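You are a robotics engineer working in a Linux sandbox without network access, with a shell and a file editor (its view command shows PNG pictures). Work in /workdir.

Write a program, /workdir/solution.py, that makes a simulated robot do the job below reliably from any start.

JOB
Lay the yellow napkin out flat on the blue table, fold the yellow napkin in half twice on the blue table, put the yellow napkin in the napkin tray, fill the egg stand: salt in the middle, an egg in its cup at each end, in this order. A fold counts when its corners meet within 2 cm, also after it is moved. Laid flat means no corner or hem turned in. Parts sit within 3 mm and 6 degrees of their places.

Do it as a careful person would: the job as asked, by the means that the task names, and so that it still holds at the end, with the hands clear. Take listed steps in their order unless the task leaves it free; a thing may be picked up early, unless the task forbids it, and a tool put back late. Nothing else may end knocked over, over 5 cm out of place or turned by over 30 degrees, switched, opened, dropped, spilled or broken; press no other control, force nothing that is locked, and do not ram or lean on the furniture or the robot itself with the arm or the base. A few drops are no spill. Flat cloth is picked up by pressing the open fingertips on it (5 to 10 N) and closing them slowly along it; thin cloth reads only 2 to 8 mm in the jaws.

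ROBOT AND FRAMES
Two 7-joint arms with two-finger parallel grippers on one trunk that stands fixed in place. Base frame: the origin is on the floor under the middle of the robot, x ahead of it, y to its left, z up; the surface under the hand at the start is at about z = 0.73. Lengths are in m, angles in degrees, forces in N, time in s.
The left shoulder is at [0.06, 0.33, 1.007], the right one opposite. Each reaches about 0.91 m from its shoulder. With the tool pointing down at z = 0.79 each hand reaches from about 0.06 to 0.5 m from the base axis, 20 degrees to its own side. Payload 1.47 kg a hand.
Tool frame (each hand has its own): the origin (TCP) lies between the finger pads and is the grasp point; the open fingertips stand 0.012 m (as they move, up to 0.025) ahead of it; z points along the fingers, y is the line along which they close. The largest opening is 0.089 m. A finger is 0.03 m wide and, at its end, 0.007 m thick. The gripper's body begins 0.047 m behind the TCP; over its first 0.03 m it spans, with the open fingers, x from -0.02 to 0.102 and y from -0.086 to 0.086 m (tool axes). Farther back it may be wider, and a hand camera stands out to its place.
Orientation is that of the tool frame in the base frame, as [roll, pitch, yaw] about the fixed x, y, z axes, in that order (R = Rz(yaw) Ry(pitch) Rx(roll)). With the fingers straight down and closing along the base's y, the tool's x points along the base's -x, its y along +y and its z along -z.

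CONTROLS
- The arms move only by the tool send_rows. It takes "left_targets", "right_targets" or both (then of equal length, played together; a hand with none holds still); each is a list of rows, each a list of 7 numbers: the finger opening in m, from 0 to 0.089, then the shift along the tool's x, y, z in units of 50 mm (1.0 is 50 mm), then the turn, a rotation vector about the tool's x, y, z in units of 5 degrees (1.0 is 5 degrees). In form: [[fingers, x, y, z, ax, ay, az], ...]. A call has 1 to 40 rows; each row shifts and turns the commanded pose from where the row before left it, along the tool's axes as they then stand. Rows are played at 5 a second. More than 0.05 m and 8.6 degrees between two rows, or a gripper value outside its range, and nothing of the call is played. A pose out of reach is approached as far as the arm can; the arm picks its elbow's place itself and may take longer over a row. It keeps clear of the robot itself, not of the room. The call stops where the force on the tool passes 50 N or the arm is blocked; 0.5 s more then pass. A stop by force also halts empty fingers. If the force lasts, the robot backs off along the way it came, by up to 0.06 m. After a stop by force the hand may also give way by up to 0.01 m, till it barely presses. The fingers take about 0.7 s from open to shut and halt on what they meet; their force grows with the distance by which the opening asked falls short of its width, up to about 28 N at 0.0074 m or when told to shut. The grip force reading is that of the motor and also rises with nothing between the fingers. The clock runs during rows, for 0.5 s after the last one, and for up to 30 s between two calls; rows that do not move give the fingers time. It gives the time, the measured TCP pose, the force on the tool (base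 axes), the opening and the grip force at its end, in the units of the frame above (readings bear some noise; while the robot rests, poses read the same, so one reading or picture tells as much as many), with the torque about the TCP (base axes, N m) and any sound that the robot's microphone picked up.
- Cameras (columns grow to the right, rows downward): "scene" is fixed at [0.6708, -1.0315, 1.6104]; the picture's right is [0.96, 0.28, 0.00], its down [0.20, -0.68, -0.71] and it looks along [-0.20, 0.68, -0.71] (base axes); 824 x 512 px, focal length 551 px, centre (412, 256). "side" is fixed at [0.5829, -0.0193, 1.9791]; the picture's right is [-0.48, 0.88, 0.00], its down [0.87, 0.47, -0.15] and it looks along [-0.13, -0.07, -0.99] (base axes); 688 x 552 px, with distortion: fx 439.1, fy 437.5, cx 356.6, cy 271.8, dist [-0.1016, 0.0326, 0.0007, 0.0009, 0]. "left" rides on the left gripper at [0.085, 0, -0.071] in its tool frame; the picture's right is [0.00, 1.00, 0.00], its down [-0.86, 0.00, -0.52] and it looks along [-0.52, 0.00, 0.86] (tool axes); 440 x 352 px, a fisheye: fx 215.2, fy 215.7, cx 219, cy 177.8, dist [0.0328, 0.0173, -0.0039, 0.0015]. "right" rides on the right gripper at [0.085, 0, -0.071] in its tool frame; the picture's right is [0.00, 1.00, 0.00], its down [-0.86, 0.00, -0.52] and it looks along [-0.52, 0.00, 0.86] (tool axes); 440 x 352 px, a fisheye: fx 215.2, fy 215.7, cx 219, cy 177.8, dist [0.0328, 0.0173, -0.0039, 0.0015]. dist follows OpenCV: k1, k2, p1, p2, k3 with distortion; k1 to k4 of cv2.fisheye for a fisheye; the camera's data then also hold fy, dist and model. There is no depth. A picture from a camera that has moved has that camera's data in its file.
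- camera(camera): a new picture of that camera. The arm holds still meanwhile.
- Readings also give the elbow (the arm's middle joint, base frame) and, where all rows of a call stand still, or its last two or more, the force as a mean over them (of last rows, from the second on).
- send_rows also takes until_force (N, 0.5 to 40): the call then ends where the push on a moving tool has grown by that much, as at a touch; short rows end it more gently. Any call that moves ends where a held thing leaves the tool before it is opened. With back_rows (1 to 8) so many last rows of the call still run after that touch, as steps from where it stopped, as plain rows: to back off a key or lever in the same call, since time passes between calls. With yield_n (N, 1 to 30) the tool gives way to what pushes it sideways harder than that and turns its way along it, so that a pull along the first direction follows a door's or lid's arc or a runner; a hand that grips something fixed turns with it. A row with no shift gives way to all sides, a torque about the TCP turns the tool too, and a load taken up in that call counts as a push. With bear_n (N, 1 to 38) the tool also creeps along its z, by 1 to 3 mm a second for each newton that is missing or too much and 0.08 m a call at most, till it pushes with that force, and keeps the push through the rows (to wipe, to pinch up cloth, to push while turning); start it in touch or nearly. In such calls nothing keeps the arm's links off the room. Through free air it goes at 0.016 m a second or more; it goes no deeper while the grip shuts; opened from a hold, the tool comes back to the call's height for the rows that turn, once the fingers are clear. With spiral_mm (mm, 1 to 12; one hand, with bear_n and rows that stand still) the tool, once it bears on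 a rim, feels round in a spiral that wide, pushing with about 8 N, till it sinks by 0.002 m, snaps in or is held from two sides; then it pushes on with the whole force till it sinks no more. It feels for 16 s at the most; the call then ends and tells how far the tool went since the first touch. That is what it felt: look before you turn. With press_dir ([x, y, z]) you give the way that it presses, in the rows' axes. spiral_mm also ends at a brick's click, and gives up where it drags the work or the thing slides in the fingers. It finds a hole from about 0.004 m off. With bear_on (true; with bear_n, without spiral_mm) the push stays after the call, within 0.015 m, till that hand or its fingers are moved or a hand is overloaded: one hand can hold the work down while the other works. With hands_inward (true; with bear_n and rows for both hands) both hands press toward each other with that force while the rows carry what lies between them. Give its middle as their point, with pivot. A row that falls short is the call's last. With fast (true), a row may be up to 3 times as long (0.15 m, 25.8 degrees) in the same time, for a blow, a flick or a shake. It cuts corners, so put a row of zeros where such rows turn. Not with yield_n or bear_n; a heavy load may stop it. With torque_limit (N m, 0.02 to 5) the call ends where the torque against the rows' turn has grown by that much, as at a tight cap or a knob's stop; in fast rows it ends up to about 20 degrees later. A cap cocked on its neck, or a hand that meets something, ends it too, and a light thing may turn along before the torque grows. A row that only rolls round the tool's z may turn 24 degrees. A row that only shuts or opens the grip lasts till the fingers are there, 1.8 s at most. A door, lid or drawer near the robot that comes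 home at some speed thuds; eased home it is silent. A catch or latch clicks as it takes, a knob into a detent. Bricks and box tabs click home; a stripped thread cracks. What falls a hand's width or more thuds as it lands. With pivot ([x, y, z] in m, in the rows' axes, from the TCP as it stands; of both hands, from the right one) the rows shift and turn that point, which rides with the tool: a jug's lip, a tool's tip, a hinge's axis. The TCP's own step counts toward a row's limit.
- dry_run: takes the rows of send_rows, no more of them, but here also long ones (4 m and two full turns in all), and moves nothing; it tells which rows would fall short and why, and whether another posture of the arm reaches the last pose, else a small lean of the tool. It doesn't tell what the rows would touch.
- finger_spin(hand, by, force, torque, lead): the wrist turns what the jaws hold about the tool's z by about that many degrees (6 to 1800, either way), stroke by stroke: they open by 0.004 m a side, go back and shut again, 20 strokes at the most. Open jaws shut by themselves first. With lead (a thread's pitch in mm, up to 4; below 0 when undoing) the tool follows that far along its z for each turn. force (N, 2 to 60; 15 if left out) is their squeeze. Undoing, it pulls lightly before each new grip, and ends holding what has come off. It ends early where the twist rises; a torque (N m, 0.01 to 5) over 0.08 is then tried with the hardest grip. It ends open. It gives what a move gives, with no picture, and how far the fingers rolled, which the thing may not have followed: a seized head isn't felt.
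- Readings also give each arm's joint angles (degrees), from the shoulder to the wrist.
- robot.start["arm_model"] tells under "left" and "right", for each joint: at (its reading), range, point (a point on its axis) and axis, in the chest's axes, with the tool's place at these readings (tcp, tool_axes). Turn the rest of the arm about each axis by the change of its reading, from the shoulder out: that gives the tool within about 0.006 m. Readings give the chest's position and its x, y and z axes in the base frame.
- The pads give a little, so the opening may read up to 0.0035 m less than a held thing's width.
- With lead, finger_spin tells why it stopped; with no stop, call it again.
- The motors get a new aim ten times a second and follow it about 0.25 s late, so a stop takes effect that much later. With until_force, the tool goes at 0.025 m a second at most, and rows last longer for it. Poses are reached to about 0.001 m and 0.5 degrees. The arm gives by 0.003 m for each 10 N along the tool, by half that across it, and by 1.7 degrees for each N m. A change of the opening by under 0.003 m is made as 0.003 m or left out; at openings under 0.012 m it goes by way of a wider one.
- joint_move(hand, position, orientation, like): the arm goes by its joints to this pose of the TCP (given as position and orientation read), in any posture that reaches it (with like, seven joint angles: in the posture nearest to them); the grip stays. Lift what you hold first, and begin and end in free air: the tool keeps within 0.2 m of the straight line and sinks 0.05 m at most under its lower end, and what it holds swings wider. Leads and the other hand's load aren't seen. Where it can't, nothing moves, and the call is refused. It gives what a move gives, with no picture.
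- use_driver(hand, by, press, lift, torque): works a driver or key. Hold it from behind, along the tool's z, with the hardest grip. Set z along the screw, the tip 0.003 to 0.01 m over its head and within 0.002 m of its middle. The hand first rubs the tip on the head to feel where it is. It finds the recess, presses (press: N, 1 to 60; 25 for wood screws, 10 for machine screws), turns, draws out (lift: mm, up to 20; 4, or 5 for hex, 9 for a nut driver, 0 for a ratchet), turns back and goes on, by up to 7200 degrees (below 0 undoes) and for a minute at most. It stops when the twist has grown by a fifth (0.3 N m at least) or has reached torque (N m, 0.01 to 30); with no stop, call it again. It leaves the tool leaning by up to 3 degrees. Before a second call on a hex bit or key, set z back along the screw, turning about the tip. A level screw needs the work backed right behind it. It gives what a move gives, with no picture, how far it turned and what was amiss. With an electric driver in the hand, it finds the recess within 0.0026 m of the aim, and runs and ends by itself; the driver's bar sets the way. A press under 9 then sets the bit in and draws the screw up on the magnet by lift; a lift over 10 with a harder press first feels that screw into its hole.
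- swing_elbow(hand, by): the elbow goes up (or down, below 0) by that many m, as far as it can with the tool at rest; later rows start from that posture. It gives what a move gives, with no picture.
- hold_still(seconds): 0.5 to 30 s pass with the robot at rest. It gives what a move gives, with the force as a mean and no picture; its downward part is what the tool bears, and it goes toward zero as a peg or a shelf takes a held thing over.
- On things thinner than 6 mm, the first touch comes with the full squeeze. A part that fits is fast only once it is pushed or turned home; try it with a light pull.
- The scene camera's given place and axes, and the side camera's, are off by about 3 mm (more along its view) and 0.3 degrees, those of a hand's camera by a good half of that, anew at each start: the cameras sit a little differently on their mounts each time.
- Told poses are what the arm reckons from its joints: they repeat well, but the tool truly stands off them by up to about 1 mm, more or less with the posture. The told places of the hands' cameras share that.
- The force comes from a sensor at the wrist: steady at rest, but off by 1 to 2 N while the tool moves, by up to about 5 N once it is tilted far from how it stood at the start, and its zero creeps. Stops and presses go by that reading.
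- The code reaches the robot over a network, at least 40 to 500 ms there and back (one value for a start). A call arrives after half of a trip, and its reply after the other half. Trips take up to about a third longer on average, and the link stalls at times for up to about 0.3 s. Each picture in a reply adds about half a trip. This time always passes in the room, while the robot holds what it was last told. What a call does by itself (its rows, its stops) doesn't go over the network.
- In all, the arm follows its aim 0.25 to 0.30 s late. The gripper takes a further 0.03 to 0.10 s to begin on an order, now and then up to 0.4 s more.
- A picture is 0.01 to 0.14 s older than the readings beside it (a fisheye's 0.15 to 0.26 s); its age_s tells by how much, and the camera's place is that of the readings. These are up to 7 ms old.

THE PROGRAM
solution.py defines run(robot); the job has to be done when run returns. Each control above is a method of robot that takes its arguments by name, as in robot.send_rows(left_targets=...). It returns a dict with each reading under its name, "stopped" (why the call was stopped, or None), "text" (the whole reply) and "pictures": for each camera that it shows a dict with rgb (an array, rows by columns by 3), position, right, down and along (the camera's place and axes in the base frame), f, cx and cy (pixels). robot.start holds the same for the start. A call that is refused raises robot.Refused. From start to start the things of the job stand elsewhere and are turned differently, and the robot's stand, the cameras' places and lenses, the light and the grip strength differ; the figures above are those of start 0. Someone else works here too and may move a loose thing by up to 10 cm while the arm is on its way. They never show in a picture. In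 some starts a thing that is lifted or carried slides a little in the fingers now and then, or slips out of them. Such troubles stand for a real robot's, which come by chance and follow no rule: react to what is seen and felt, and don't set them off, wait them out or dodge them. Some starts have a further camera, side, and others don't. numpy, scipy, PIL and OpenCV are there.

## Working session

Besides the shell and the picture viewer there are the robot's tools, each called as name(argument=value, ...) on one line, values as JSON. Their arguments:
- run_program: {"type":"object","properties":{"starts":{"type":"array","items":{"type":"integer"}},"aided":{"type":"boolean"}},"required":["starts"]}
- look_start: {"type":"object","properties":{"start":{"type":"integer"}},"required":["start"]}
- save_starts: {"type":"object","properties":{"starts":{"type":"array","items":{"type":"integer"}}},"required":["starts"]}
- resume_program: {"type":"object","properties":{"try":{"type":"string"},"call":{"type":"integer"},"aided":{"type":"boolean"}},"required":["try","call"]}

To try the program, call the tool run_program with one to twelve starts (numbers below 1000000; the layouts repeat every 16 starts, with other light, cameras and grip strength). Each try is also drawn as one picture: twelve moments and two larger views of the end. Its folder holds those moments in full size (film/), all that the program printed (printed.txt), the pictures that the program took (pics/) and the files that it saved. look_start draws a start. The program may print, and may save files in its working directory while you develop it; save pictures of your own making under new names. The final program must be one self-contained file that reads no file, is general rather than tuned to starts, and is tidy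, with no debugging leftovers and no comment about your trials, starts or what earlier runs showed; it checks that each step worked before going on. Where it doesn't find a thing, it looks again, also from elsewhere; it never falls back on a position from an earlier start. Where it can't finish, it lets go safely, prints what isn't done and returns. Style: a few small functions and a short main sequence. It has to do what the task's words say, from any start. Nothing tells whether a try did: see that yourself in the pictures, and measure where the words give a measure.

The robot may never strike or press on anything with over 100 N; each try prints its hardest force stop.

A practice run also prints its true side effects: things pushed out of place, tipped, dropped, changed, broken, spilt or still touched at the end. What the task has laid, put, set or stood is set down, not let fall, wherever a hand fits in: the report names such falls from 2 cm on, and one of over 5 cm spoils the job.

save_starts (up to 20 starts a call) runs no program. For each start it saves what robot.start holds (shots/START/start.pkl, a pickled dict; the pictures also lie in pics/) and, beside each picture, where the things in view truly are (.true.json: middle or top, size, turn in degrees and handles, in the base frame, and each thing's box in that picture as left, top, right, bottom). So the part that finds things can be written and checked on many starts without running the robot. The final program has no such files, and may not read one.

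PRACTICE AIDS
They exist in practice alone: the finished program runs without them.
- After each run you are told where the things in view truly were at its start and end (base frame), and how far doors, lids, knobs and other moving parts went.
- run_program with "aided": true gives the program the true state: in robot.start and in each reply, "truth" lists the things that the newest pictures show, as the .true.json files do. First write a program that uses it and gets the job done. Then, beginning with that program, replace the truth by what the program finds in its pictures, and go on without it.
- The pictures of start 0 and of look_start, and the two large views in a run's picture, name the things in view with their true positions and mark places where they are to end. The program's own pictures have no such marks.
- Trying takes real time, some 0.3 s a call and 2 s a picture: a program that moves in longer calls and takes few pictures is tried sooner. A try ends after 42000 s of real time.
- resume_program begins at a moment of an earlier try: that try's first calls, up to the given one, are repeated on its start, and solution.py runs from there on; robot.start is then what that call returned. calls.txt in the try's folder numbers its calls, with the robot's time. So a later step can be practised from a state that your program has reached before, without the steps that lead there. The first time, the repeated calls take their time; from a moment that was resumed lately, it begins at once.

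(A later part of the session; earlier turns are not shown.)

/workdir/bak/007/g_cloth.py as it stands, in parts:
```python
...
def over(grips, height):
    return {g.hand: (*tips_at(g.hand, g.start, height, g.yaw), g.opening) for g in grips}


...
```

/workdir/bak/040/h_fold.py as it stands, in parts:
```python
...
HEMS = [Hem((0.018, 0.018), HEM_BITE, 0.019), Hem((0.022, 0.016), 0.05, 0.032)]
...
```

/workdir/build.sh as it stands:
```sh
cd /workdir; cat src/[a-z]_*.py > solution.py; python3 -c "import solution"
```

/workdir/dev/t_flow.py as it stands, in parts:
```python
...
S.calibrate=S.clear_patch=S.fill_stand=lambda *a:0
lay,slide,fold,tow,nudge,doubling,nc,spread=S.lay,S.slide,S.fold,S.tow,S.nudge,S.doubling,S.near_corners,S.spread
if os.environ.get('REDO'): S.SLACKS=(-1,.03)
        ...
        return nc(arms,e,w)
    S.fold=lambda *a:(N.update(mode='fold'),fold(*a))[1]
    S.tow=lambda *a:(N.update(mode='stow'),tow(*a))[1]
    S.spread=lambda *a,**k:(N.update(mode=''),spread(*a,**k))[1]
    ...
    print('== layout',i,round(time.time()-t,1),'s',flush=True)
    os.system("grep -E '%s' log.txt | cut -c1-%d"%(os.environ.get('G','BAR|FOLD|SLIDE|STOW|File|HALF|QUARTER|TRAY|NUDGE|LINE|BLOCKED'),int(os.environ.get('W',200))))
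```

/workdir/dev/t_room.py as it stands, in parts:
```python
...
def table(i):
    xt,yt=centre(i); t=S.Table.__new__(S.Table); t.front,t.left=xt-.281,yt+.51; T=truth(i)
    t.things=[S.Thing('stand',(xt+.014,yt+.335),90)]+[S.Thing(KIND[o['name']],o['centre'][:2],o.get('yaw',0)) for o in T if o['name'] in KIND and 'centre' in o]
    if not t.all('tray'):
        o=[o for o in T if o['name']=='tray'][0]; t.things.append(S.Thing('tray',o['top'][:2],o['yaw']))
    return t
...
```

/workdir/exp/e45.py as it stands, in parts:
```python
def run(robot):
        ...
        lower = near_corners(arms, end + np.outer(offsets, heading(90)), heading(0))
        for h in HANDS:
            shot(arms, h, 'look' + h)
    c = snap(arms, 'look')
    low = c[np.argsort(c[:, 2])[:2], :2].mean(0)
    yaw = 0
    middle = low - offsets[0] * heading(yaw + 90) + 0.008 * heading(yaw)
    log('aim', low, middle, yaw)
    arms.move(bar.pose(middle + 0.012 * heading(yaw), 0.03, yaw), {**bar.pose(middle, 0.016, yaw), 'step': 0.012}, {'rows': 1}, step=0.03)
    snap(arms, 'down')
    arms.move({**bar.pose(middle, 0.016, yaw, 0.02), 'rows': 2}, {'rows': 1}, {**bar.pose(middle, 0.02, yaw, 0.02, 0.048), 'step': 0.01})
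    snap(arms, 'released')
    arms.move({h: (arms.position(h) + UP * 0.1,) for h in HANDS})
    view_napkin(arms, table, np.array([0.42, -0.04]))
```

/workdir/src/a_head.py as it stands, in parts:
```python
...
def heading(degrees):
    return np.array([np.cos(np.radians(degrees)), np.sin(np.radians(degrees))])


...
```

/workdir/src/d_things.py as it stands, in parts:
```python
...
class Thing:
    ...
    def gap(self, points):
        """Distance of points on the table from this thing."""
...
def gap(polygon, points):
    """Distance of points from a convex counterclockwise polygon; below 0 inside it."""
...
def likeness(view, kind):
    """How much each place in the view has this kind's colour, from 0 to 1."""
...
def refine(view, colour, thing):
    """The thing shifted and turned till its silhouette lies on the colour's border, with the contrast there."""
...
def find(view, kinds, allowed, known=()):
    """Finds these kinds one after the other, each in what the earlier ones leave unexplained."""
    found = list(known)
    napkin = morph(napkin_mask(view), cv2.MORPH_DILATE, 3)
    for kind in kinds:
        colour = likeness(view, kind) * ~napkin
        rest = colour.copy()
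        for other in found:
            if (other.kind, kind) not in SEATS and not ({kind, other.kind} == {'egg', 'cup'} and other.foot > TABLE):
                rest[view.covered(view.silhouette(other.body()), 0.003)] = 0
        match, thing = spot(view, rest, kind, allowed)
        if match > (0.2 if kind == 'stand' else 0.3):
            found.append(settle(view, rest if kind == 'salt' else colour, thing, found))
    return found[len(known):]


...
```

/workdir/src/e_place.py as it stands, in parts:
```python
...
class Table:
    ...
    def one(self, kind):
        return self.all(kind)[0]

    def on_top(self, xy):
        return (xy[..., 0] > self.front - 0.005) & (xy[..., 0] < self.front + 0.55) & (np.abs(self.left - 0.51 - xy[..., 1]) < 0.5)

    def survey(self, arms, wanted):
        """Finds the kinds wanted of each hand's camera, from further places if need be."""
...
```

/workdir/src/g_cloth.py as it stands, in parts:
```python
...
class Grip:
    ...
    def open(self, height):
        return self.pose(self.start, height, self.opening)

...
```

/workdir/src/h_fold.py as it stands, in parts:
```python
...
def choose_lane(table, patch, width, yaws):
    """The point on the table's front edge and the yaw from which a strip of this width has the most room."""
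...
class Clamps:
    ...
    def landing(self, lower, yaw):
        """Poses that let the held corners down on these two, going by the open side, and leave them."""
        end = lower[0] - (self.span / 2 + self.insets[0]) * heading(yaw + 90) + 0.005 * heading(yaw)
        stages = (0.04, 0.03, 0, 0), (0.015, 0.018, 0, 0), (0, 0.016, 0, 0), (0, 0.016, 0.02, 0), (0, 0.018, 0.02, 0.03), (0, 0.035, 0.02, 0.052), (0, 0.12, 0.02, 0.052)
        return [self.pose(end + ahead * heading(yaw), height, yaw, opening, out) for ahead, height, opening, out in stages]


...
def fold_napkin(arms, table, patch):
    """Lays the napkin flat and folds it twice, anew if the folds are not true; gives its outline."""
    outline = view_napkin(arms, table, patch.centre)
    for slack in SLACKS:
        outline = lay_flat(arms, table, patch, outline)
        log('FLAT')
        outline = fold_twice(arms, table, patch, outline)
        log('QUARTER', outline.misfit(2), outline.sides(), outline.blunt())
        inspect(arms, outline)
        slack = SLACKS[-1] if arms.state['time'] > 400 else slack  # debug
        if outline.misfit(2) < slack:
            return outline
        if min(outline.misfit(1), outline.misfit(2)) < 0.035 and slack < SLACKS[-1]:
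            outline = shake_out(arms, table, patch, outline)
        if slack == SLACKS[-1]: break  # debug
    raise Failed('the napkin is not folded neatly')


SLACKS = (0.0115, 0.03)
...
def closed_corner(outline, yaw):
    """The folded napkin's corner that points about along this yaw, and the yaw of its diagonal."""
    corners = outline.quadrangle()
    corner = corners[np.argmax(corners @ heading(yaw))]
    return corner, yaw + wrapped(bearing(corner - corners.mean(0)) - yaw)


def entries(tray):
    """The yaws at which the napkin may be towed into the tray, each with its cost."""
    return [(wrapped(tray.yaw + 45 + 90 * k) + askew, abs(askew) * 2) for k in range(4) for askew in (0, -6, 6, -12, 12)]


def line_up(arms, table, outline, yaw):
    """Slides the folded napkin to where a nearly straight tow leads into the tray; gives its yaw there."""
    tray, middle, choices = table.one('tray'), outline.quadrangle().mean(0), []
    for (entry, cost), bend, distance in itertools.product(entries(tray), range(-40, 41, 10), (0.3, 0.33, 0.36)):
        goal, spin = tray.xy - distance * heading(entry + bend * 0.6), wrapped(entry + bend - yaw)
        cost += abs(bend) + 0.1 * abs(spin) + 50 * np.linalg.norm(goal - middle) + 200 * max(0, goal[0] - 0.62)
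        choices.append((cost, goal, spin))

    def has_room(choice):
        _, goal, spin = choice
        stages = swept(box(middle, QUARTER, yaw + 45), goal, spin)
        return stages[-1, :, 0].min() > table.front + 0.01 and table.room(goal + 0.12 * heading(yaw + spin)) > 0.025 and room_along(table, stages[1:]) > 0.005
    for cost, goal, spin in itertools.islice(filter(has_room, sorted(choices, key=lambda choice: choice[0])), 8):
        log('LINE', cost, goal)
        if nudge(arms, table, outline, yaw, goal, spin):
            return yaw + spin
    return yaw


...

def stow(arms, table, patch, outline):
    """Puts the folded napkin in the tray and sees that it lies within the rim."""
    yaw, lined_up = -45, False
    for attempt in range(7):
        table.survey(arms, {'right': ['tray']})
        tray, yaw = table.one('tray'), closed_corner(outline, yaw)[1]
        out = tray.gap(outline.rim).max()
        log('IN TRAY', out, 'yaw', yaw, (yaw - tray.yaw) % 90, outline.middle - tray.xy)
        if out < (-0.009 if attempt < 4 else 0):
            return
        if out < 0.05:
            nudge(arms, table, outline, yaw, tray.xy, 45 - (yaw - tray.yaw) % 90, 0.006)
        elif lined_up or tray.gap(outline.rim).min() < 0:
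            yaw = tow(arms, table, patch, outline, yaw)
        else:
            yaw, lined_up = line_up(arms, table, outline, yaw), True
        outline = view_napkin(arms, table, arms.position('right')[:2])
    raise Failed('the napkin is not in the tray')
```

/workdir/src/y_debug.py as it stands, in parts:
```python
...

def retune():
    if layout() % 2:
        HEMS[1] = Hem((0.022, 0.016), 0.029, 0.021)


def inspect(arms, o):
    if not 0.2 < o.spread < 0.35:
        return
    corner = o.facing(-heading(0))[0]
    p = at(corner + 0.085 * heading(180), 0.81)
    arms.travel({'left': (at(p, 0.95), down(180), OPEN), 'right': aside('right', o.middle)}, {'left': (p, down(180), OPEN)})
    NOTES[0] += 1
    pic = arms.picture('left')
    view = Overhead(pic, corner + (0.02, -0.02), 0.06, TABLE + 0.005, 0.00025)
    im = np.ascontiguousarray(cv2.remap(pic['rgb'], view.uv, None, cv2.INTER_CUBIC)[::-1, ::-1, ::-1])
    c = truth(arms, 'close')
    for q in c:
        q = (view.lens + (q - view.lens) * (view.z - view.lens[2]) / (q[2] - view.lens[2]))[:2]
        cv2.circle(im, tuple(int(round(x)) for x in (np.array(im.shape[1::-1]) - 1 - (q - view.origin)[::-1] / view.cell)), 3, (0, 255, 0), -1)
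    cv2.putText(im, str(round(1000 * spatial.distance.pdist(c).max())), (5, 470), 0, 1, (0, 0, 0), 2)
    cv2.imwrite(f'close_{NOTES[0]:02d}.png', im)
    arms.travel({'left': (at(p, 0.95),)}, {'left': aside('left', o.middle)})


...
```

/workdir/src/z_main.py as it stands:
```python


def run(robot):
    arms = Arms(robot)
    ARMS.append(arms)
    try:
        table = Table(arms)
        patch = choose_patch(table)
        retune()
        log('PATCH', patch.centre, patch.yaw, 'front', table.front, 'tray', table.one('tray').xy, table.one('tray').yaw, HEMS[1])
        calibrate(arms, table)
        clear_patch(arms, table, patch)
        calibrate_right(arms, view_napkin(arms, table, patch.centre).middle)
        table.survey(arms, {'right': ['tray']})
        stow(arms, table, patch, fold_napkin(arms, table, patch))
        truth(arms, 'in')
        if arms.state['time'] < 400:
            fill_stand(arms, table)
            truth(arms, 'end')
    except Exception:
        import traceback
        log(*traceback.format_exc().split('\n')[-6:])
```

```bash
cd /workdir && python3 - <<'EOF'
s = open('src/h_fold.py').read()
s = s.replace("for askew in (0, -6, 6, -12, 12)]", "for askew in range(-18, 19, 6)]")
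s = s.replace("200 * max(0, goal[0] - 0.62)", "500 * max(0, goal[0] - 0.62)")
s = s.replace("+ 0.005 * heading(yaw)\n        stages", "+ 0.012 * heading(yaw)\n        stages")
old = '''        table.survey(arms, {'right': ['tray']})
        tray, yaw = table.one('tray'), closed_corner(outline, yaw)[1]
'''
new = '''        tray, yaw = find_tray(arms, table, outline), closed_corner(outline, yaw)[1]
'''
assert old in s
s = s.replace(old, new)
s = s.replace('''def stow(arms''', '''def find_tray(arms, table, outline):
    """The tray: looked for anew while it is bare, and fitted by its rim in the napkin's view once the napkin covers it."""
    tray = table.one('tray')
    if tray.gap(outline.rim).min() > 0:
        table.survey(arms, {'right': ['tray']})
    else:
        vars(tray).update(vars(refine(outline.view, likeness(outline.view, 'tray') * table.on_top(outline.view.xy), tray)[1]))
    return table.one('tray')


def stow(arms''')
open('src/h_fold.py', 'w').write(s)
s = open('src/d_things.py').read()
s = s.replace("colour = likeness(view, kind) * ~napkin\n", "colour = likeness(view, kind) * ~napkin * (allowed | (kind != 'tray'))\n")
open('src/d_things.py', 'w').write(s)
s = open('src/y_debug.py').read()
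a, b = s.index('def retune():'), s.index('def inspect(')
s = s[:a] + s[b:]
open('src/y_debug.py', 'w').write(s)
s = open('src/z_main.py').read()
s = s.replace("        retune()\n", "").replace(", HEMS[1])", ")").replace("< 400", "< 450")
open('src/z_main.py', 'w').write(s)
s = open('src/h_fold.py').read()
s = s.replace("slack = SLACKS[-1] if arms.state['time'] > 400 else slack  # debug", "slack = SLACKS[-1] if arms.state['time'] > 0 else slack  # debug")
open('src/h_fold.py', 'w').write(s)
s = open('dev/t_flow.py').read()
s = s.replace("lay,slide,fold,tow,nudge,doubling,nc,spread=S.lay,S.slide,S.fold,S.tow", "over=S.overhang; f1,f2=S.fold_first,S.fold_second\nlay,slide,tow,nudge,doubling,nc,spread=S.lay,S.slide,S.tow")
s = s.replace("    S.fold=lambda *a:(N.update(mode='fold'),fold(*a))[1]\n", """    S.fold_first=lambda *a:(N.update(mode='fold'),f1(*a))[1]
    S.fold_second=lambda *a:(N.update(mode='fold'),f2(*a))[1]
    def myover(arms,table,p,o):
        over(arms,table,p,o); e,_=S.choose_lane(table,p,.3,[0]); N.update(c=e+(.165-S.OVERHANG+.001,0),yaw=-90)
    S.overhang=myover; S.front_edge=lambda v,r:r
""").replace("'BAR|FOLD|", "'BAR|FOLD|OVERH|Failed|")
open('dev/t_flow.py', 'w').write(s)
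EOF
sh build.sh && W=150 timeout 550 python3 dev/t_flow.py 0 1 2 3 4 5 6 7 9 10 12 14 15 2>&1 | tail -150
```

```text
 110.2 NUDGE [0.0179, -0.0395] -24.990
 121.2 IN TRAY 0.280 yaw -70.023 24.977 [-0.1551, 0.2917]
 121.2 STOW tray [0.605, -0.518] -95.000 cost 21.575 yaws -70.073 -50.052 final 44.948
 144.4 IN TRAY 0.009 yaw -42.013 45.043 [0.0471, 0.0208]
 144.4 NUDGE [-0.0471, -0.0208] -0.043
 155.4 IN TRAY -0.036 yaw -42.092 46.165 [0.0013, 0.0018]
== layout 4 4.2 s
  10.6 BAR 6.441 whole toward 0 0.299 [1.0, 1.0] facing 1.000 {1: 8, 2: 23}
  36.6 FOLD out 0.040 lane [0.42, -0.105] 0 span 0.294
  58.6 HALF 0.003 [0.3313, 0.1648, 0.3299, 0.1664] [0.0028, 0.0015, 0.0018, 0.0015]
  58.6 SLIDE -85 [0.0796, -0.0003]
  74.0 OVERHANG -5.008 [0.42, -0.105] [[0.4395, -0.0368], [0.454, -0.2016], [0.7831, -0.1727], [0.7687, -0.0077]]
  85.4 FOLD out 0.045 {'left': 62, 'right': 66} [0.399, -0.1125] span 0.095
 110.6 QUARTER 0.003 [0.1647, 0.165, 0.1664, 0.166] [0.0014, 0.0016, 0.0024, 0.0025]
 110.6 IN TRAY 0.325 yaw -45.006 30.994 [-0.1817, 0.3109]
 110.6 LINE 47.487 [0.5419, -0.1773]
 110.6 NUDGE [0.0097, -0.065] -21.994
 121.6 IN TRAY 0.272 yaw -67.032 8.968 [-0.1722, 0.2461]
 121.6 STOW tray [0.714, -0.423] -76.000 cost 42.687 yaws -67.140 -31.117 final 44.883
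 145.0 IN TRAY 0.012 yaw -23.000 44.575 [0.0432, 0.0304]
 145.0 NUDGE [-0.0431, -0.0304] 0.425
 156.4 IN TRAY -0.036 yaw -22.450 46.325 [0.0013, 0.0019]
== layout 5 3.7 s
  10.4 BAR 6.433 whole toward -12 0.300 [1.0, 1.0] facing 1.000 {1: 8, 2: 23}
  36.6 FOLD out 0.040 lane [0.27, -0.025] 0 span 0.294
  58.8 HALF 0.002 [0.331, 0.1652, 0.331, 0.1662] [0.0019, 0.0013, 0.0023, 0.0023]
  58.8 SLIDE -85 [0.1129, -0.0205]
  74.8 OVERHANG -4.943 [0.27, -0.03] [[0.3229, 0.0234], [0.3373, -0.1414], [0.6664, -0.1128], [0.6522, 0.0521]]
  87.4 FOLD out 0.045 {'left': 62, 'right': 66} [0.249, -0.0375] span 0.095
 112.6 QUARTER 0.003 [0.1663, 0.1658, 0.1646, 0.166] [0.0027, 0.0022, 0.0018, 0.0014]
 112.6 IN TRAY 0.266 yaw -44.933 72.067 [-0.0699, 0.3299]
 112.6 LINE 26.481 [0.4175, -0.0388]
 112.6 NUDGE [0.0354, -0.0016] -47.067
 124.8 IN TRAY 0.280 yaw -92.143 24.857 [-0.0347, 0.3285]
 124.8 STOW tray [0.452, -0.367] -117.000 cost 21.373 yaws -92.191 -72.050 final 44.950
 147.6 IN TRAY 0.013 yaw -63.912 51.455 [0.0468, -0.0062]
 147.6 NUDGE [-0.0468, 0.0062] -6.455
 158.6 IN TRAY -0.036 yaw -70.487 46.080 [0.0013, 0.0018]
== layout 6 3.8 s
  10.6 BAR 6.434 whole toward -8 0.299 [1.0, 1.0] facing 1.000 {1: 8, 2: 23}
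  36.4 FOLD out 0.040 lane [0.37, -0.075] 0 span 0.294
  58.4 HALF 0.003 [0.331, 0.165, 0.331, 0.1662] [0.0027, 0.0016, 0.0018, 0.0024]
  58.4 SLIDE -85 [0.0928, -0.0205]
  74.2 OVERHANG -4.943 [0.37, -0.085] [[0.4029, -0.0266], [0.4173, -0.1914], [0.7464, -0.1628], [0.7322, 0.0021]]
  85.6 FOLD out 0.045 {'left': 62, 'right': 66} [0.349, -0.0925] span 0.095
 110.8 QUARTER 0.002 [0.1658, 0.1657, 0.1648, 0.166] [0.0022, 0.0021, 0.0016, 0.0017]
 110.8 IN TRAY 0.262 yaw -44.915 58.085 [-0.0789, 0.3128]
 110.8 LINE 47.103 [0.5151, -0.0782]
 110.8 NUDGE [0.033, 0.0141] -53.085
 123.0 IN TRAY 0.301 yaw -98.045 4.955 [-0.0462, 0.3272]
 123.0 STOW tray [0.561, -0.405] -103.000 cost 41.717 yaws -98.131 -58.103 final 44.897
 146.0 IN TRAY 0.008 yaw -50.043 39.998 [0.0418, -0.01]
 146.0 NUDGE [-0.0419, 0.01] 5.002
 157.0 IN TRAY -0.036 yaw -45.000 46.241 [0.0013, 0.0018]
== layout 7 3.7 s
  10.6 BAR 6.441 whole toward 0 0.299 [1.0, 1.0] facing 1.000 {1: 8, 2: 23}
  36.2 FOLD out 0.040 lane [0.37, -0.12] 0 span 0.294
  58.2 HALF 0.003 [0.3313, 0.1648, 0.3299, 0.1664] [0.0028, 0.0015, 0.0018, 0.0015]
  58.2 SLIDE -85 [0.0796, -0.0003]
  73.8 OVERHANG -5.008 [0.37, -0.12] [[0.3895, -0.0518], [0.404, -0.2166], [0.7331, -0.1877], [0.7187, -0.0227]]
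  85.2 FOLD out 0.045 {'left': 62, 'right': 66} [0.349, -0.1275] span 0.095
 110.4 QUARTER 0.003 [0.1647, 0.165, 0.1664, 0.166] [0.0014, 0.0016, 0.0024, 0.0025]
 110.4 IN TRAY 0.351 yaw -45.006 71.994 [-0.1947, 0.3539]
 110.4 LINE 6.914 [0.5658, -0.1386]
 110.4 NUDGE [0.0835, -0.0114] -26.994
 122.0 IN TRAY 0.303 yaw -72.025 44.975 [-0.1114, 0.3427]
 122.0 STOW tray [0.677, -0.481] -117.000 cost 0.141 yaws -72.024 -72.000 final 45.000
 145.0 IN TRAY 0.007 yaw -63.974 61.180 [0.0305, -0.0059]
 145.0 NUDGE [-0.0305, 0.0059] -16.180
 156.0 IN TRAY -0.036 yaw -80.162 46.192 [0.0013, 0.0018]
== layout 9 3.7 s
  10.4 BAR 6.441 whole toward 0 0.299 [1.0, 1.0] facing 1.000 {1: 8, 2: 23}
  35.8 FOLD out 0.040 lane [0.32, -0.06] 4 span 0.294
  57.8 HALF 0.002 [0.3307, 0.1651, 0.3307, 0.1656] [0.002, 0.0019, 0.0018, 0.0022]
  57.8 SLIDE -85 [0.074, -0.009]
  73.4 OVERHANG -8.961 [0.32, -0.06] [[0.3396, -0.0037], [0.3653, -0.1673], [0.6918, -0.1154], [0.6659, 0.0479]]
  84.8 FOLD out 0.045 {'left': 62, 'right': 66} [0.299, -0.0675] span 0.095
 110.0 QUARTER 0.003 [0.1647, 0.165, 0.1664, 0.166] [0.0014, 0.0016, 0.0024, 0.0025]
 110.0 IN TRAY 0.279 yaw -45.006 43.994 [-0.1417, 0.2989]
 110.0 LINE 44.875 [0.4504, -0.06]
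 110.0 NUDGE [0.0181, 0.0072] -38.994
 121.0 IN TRAY 0.301 yaw -84.004 4.996 [-0.1238, 0.3063]
 121.0 STOW tray [0.574, -0.366] -89.000 cost 41.670 yaws -84.089 -44.103 final 44.897
 144.4 IN TRAY 0.007 yaw -36.001 51.585 [0.0381, 0.0058]
 144.4 NUDGE [-0.0381, -0.0058] -6.585
 155.4 IN TRAY -0.036 yaw -42.563 46.223 [0.0013, 0.0019]
== layout 10 3.7 s
  10.6 BAR 6.441 whole toward 0 0.299 [1.0, 1.0] facing 1.000 {1: 8, 2: 23}
  36.2 FOLD out 0.040 lane [0.37, -0.185] 0 span 0.294
  58.2 HALF 0.003 [0.3313, 0.1648, 0.3299, 0.1664] [0.0028, 0.0015, 0.0018, 0.0015]
  58.2 SLIDE -85 [0.0796, -0.0003]
  73.6 OVERHANG -5.008 [0.37, -0.185] [[0.3895, -0.1168], [0.404, -0.2816], [0.7331, -0.2527], [0.7187, -0.0877]]
  85.0 FOLD out 0.045 {'left': 62, 'right': 66} [0.349, -0.1925] span 0.095
 110.2 QUARTER 0.003 [0.1647, 0.165, 0.1664, 0.166] [0.0014, 0.0016, 0.0024, 0.0025]
 110.2 IN TRAY 0.289 yaw -45.007 49.993 [-0.1477, 0.3149]
 110.2 LINE 28.218 [0.4892, -0.2421]
 110.2 NUDGE [0.0069, -0.0499] -16.993
 121.2 IN TRAY 0.249 yaw -62.119 32.881 [-0.1411, 0.2652]
 121.2 STOW tray [0.63, -0.507] -95.000 cost 24.554 yaws -62.159 -56.040 final 38.960
 144.2 IN TRAY 0.007 yaw -42.157 44.568 [0.0453, 0.0192]
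 144.2 NUDGE [-0.0453, -0.0193] 0.432
 155.2 IN TRAY -0.036 yaw -41.458 46.466 [0.0013, 0.0017]
== layout 12 3.7 s
  10.4 BAR 6.441 whole toward 0 0.299 [1.0, 1.0] facing 1.000 {1: 8, 2: 23}
  36.2 FOLD out 0.040 lane [0.42, 0.005] 4 span 0.294
  58.2 HALF 0.002 [0.33, 0.1652, 0.331, 0.1657] [0.0017, 0.0012, 0.002, 0.0023]
  58.2 SLIDE -85 [0.0737, -0.0141]
  73.8 OVERHANG -8.961 [0.42, 0.0] [[0.4396, 0.0563], [0.4653, -0.1073], [0.7918, -0.0554], [0.7659, 0.1079]]
  85.2 FOLD out 0.045 {'left': 62, 'right': 66} [0.399, -0.0075] span 0.095
 110.4 QUARTER 0.003 [0.1647, 0.165, 0.1664, 0.166] [0.0014, 0.0016, 0.0024, 0.0025]
 110.4 IN TRAY 0.292 yaw -45.006 63.994 [-0.1457, 0.3239]
 110.4 LINE 14.244 [0.5549, 0.0073]
 110.4 NUDGE [0.0226, 0.0145] -28.994
 121.4 IN TRAY 0.304 yaw -74.002 34.998 [-0.1234, 0.3386]
 121.4 STOW tray [0.678, -0.331] -109.000 cost 10.488 yaws -74.026 -64.023 final 44.977
 144.8 IN TRAY 0.003 yaw -56.056 54.713 [0.0316, -0.0048]
 144.8 NUDGE [-0.0316, 0.0048] -9.713
 155.8 IN TRAY -0.036 yaw -65.762 46.208 [0.0013, 0.0018]
== layout 14 4.1 s
  10.4 BAR 6.441 whole toward 0 0.299 [1.0, 1.0] facing 1.000 {1: 8, 2: 23}
  36.2 FOLD out 0.040 lane [0.37, -0.03] 0 span 0.294
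  58.2 HALF 0.003 [0.3313, 0.1648, 0.3299, 0.1664] [0.0028, 0.0015, 0.0018, 0.0015]
  58.2 SLIDE -85 [0.0796, -0.0003]
  73.8 OVERHANG -5.008 [0.37, -0.03] [[0.3895, 0.0382], [0.404, -0.1266], [0.7331, -0.0977], [0.7187, 0.0673]]
  85.2 FOLD out 0.045 {'left': 62, 'right': 66} [0.349, -0.0375] span 0.095
 110.4 QUARTER 0.003 [0.1647, 0.165, 0.1664, 0.166] [0.0014, 0.0016, 0.0024, 0.0025]
 110.4 IN TRAY 0.381 yaw -45.007 20.993 [-0.1657, 0.3589]
 110.4 LINE 54.525 [0.6292, -0.0365]
 110.4 NUDGE [0.1469, 0.0007] -25.993
 122.6 IN TRAY 0.330 yaw -70.917 85.083 [-0.0191, 0.3598]
 122.6 STOW tray [0.648, -0.396] -66.000 cost 41.087 yaws -70.837 -110.901 final 45.099
 145.6 IN TRAY 0.001 yaw -102.956 54.244 [0.0313, 0.0018]
 145.6 NUDGE [-0.0312, -0.0018] -9.244
 158.6 IN TRAY -0.036 yaw -112.253 46.147 [0.0013, 0.0019]
== layout 15 3.8 s
  10.6 BAR 6.441 whole toward 0 0.299 [1.0, 1.0] facing 1.000 {1: 8, 2: 23}
  36.4 FOLD out 0.040 lane [0.37, -0.115] 0 span 0.294
  58.4 HALF 0.003 [0.3313, 0.1648, 0.3299, 0.1664] [0.0028, 0.0015, 0.0018, 0.0015]
  58.4 SLIDE -85 [0.0796, -0.0003]
  74.0 OVERHANG -5.008 [0.37, -0.115] [[0.3895, -0.0468], [0.404, -0.2116], [0.7331, -0.1827], [0.7187, -0.0177]]
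  85.4 FOLD out 0.045 {'left': 62, 'right': 66} [0.349, -0.1225] span 0.095
 110.6 QUARTER 0.003 [0.1647, 0.165, 0.1664, 0.166] [0.0014, 0.0016, 0.0024, 0.0025]
 110.6 IN TRAY 0.344 yaw -45.006 78.994 [-0.1717, 0.3529]
 110.6 LINE 8.553 [0.5853, -0.1216]
 110.6 NUDGE [0.1031, 0.0006] -33.994
 122.8 IN TRAY 0.303 yaw -78.985 45.015 [-0.0689, 0.3537]
 122.8 STOW tray [0.654, -0.475] -124.000 cost 0.064 yaws -78.985 -79.000 final 45.000
 145.4 IN TRAY 0.009 yaw -71.047 58.585 [0.0362, -0.0076]
 145.4 NUDGE [-0.0362, 0.0077] -13.585
 156.4 IN TRAY -0.036 yaw -84.534 46.298 [0.0013, 0.0018]
```

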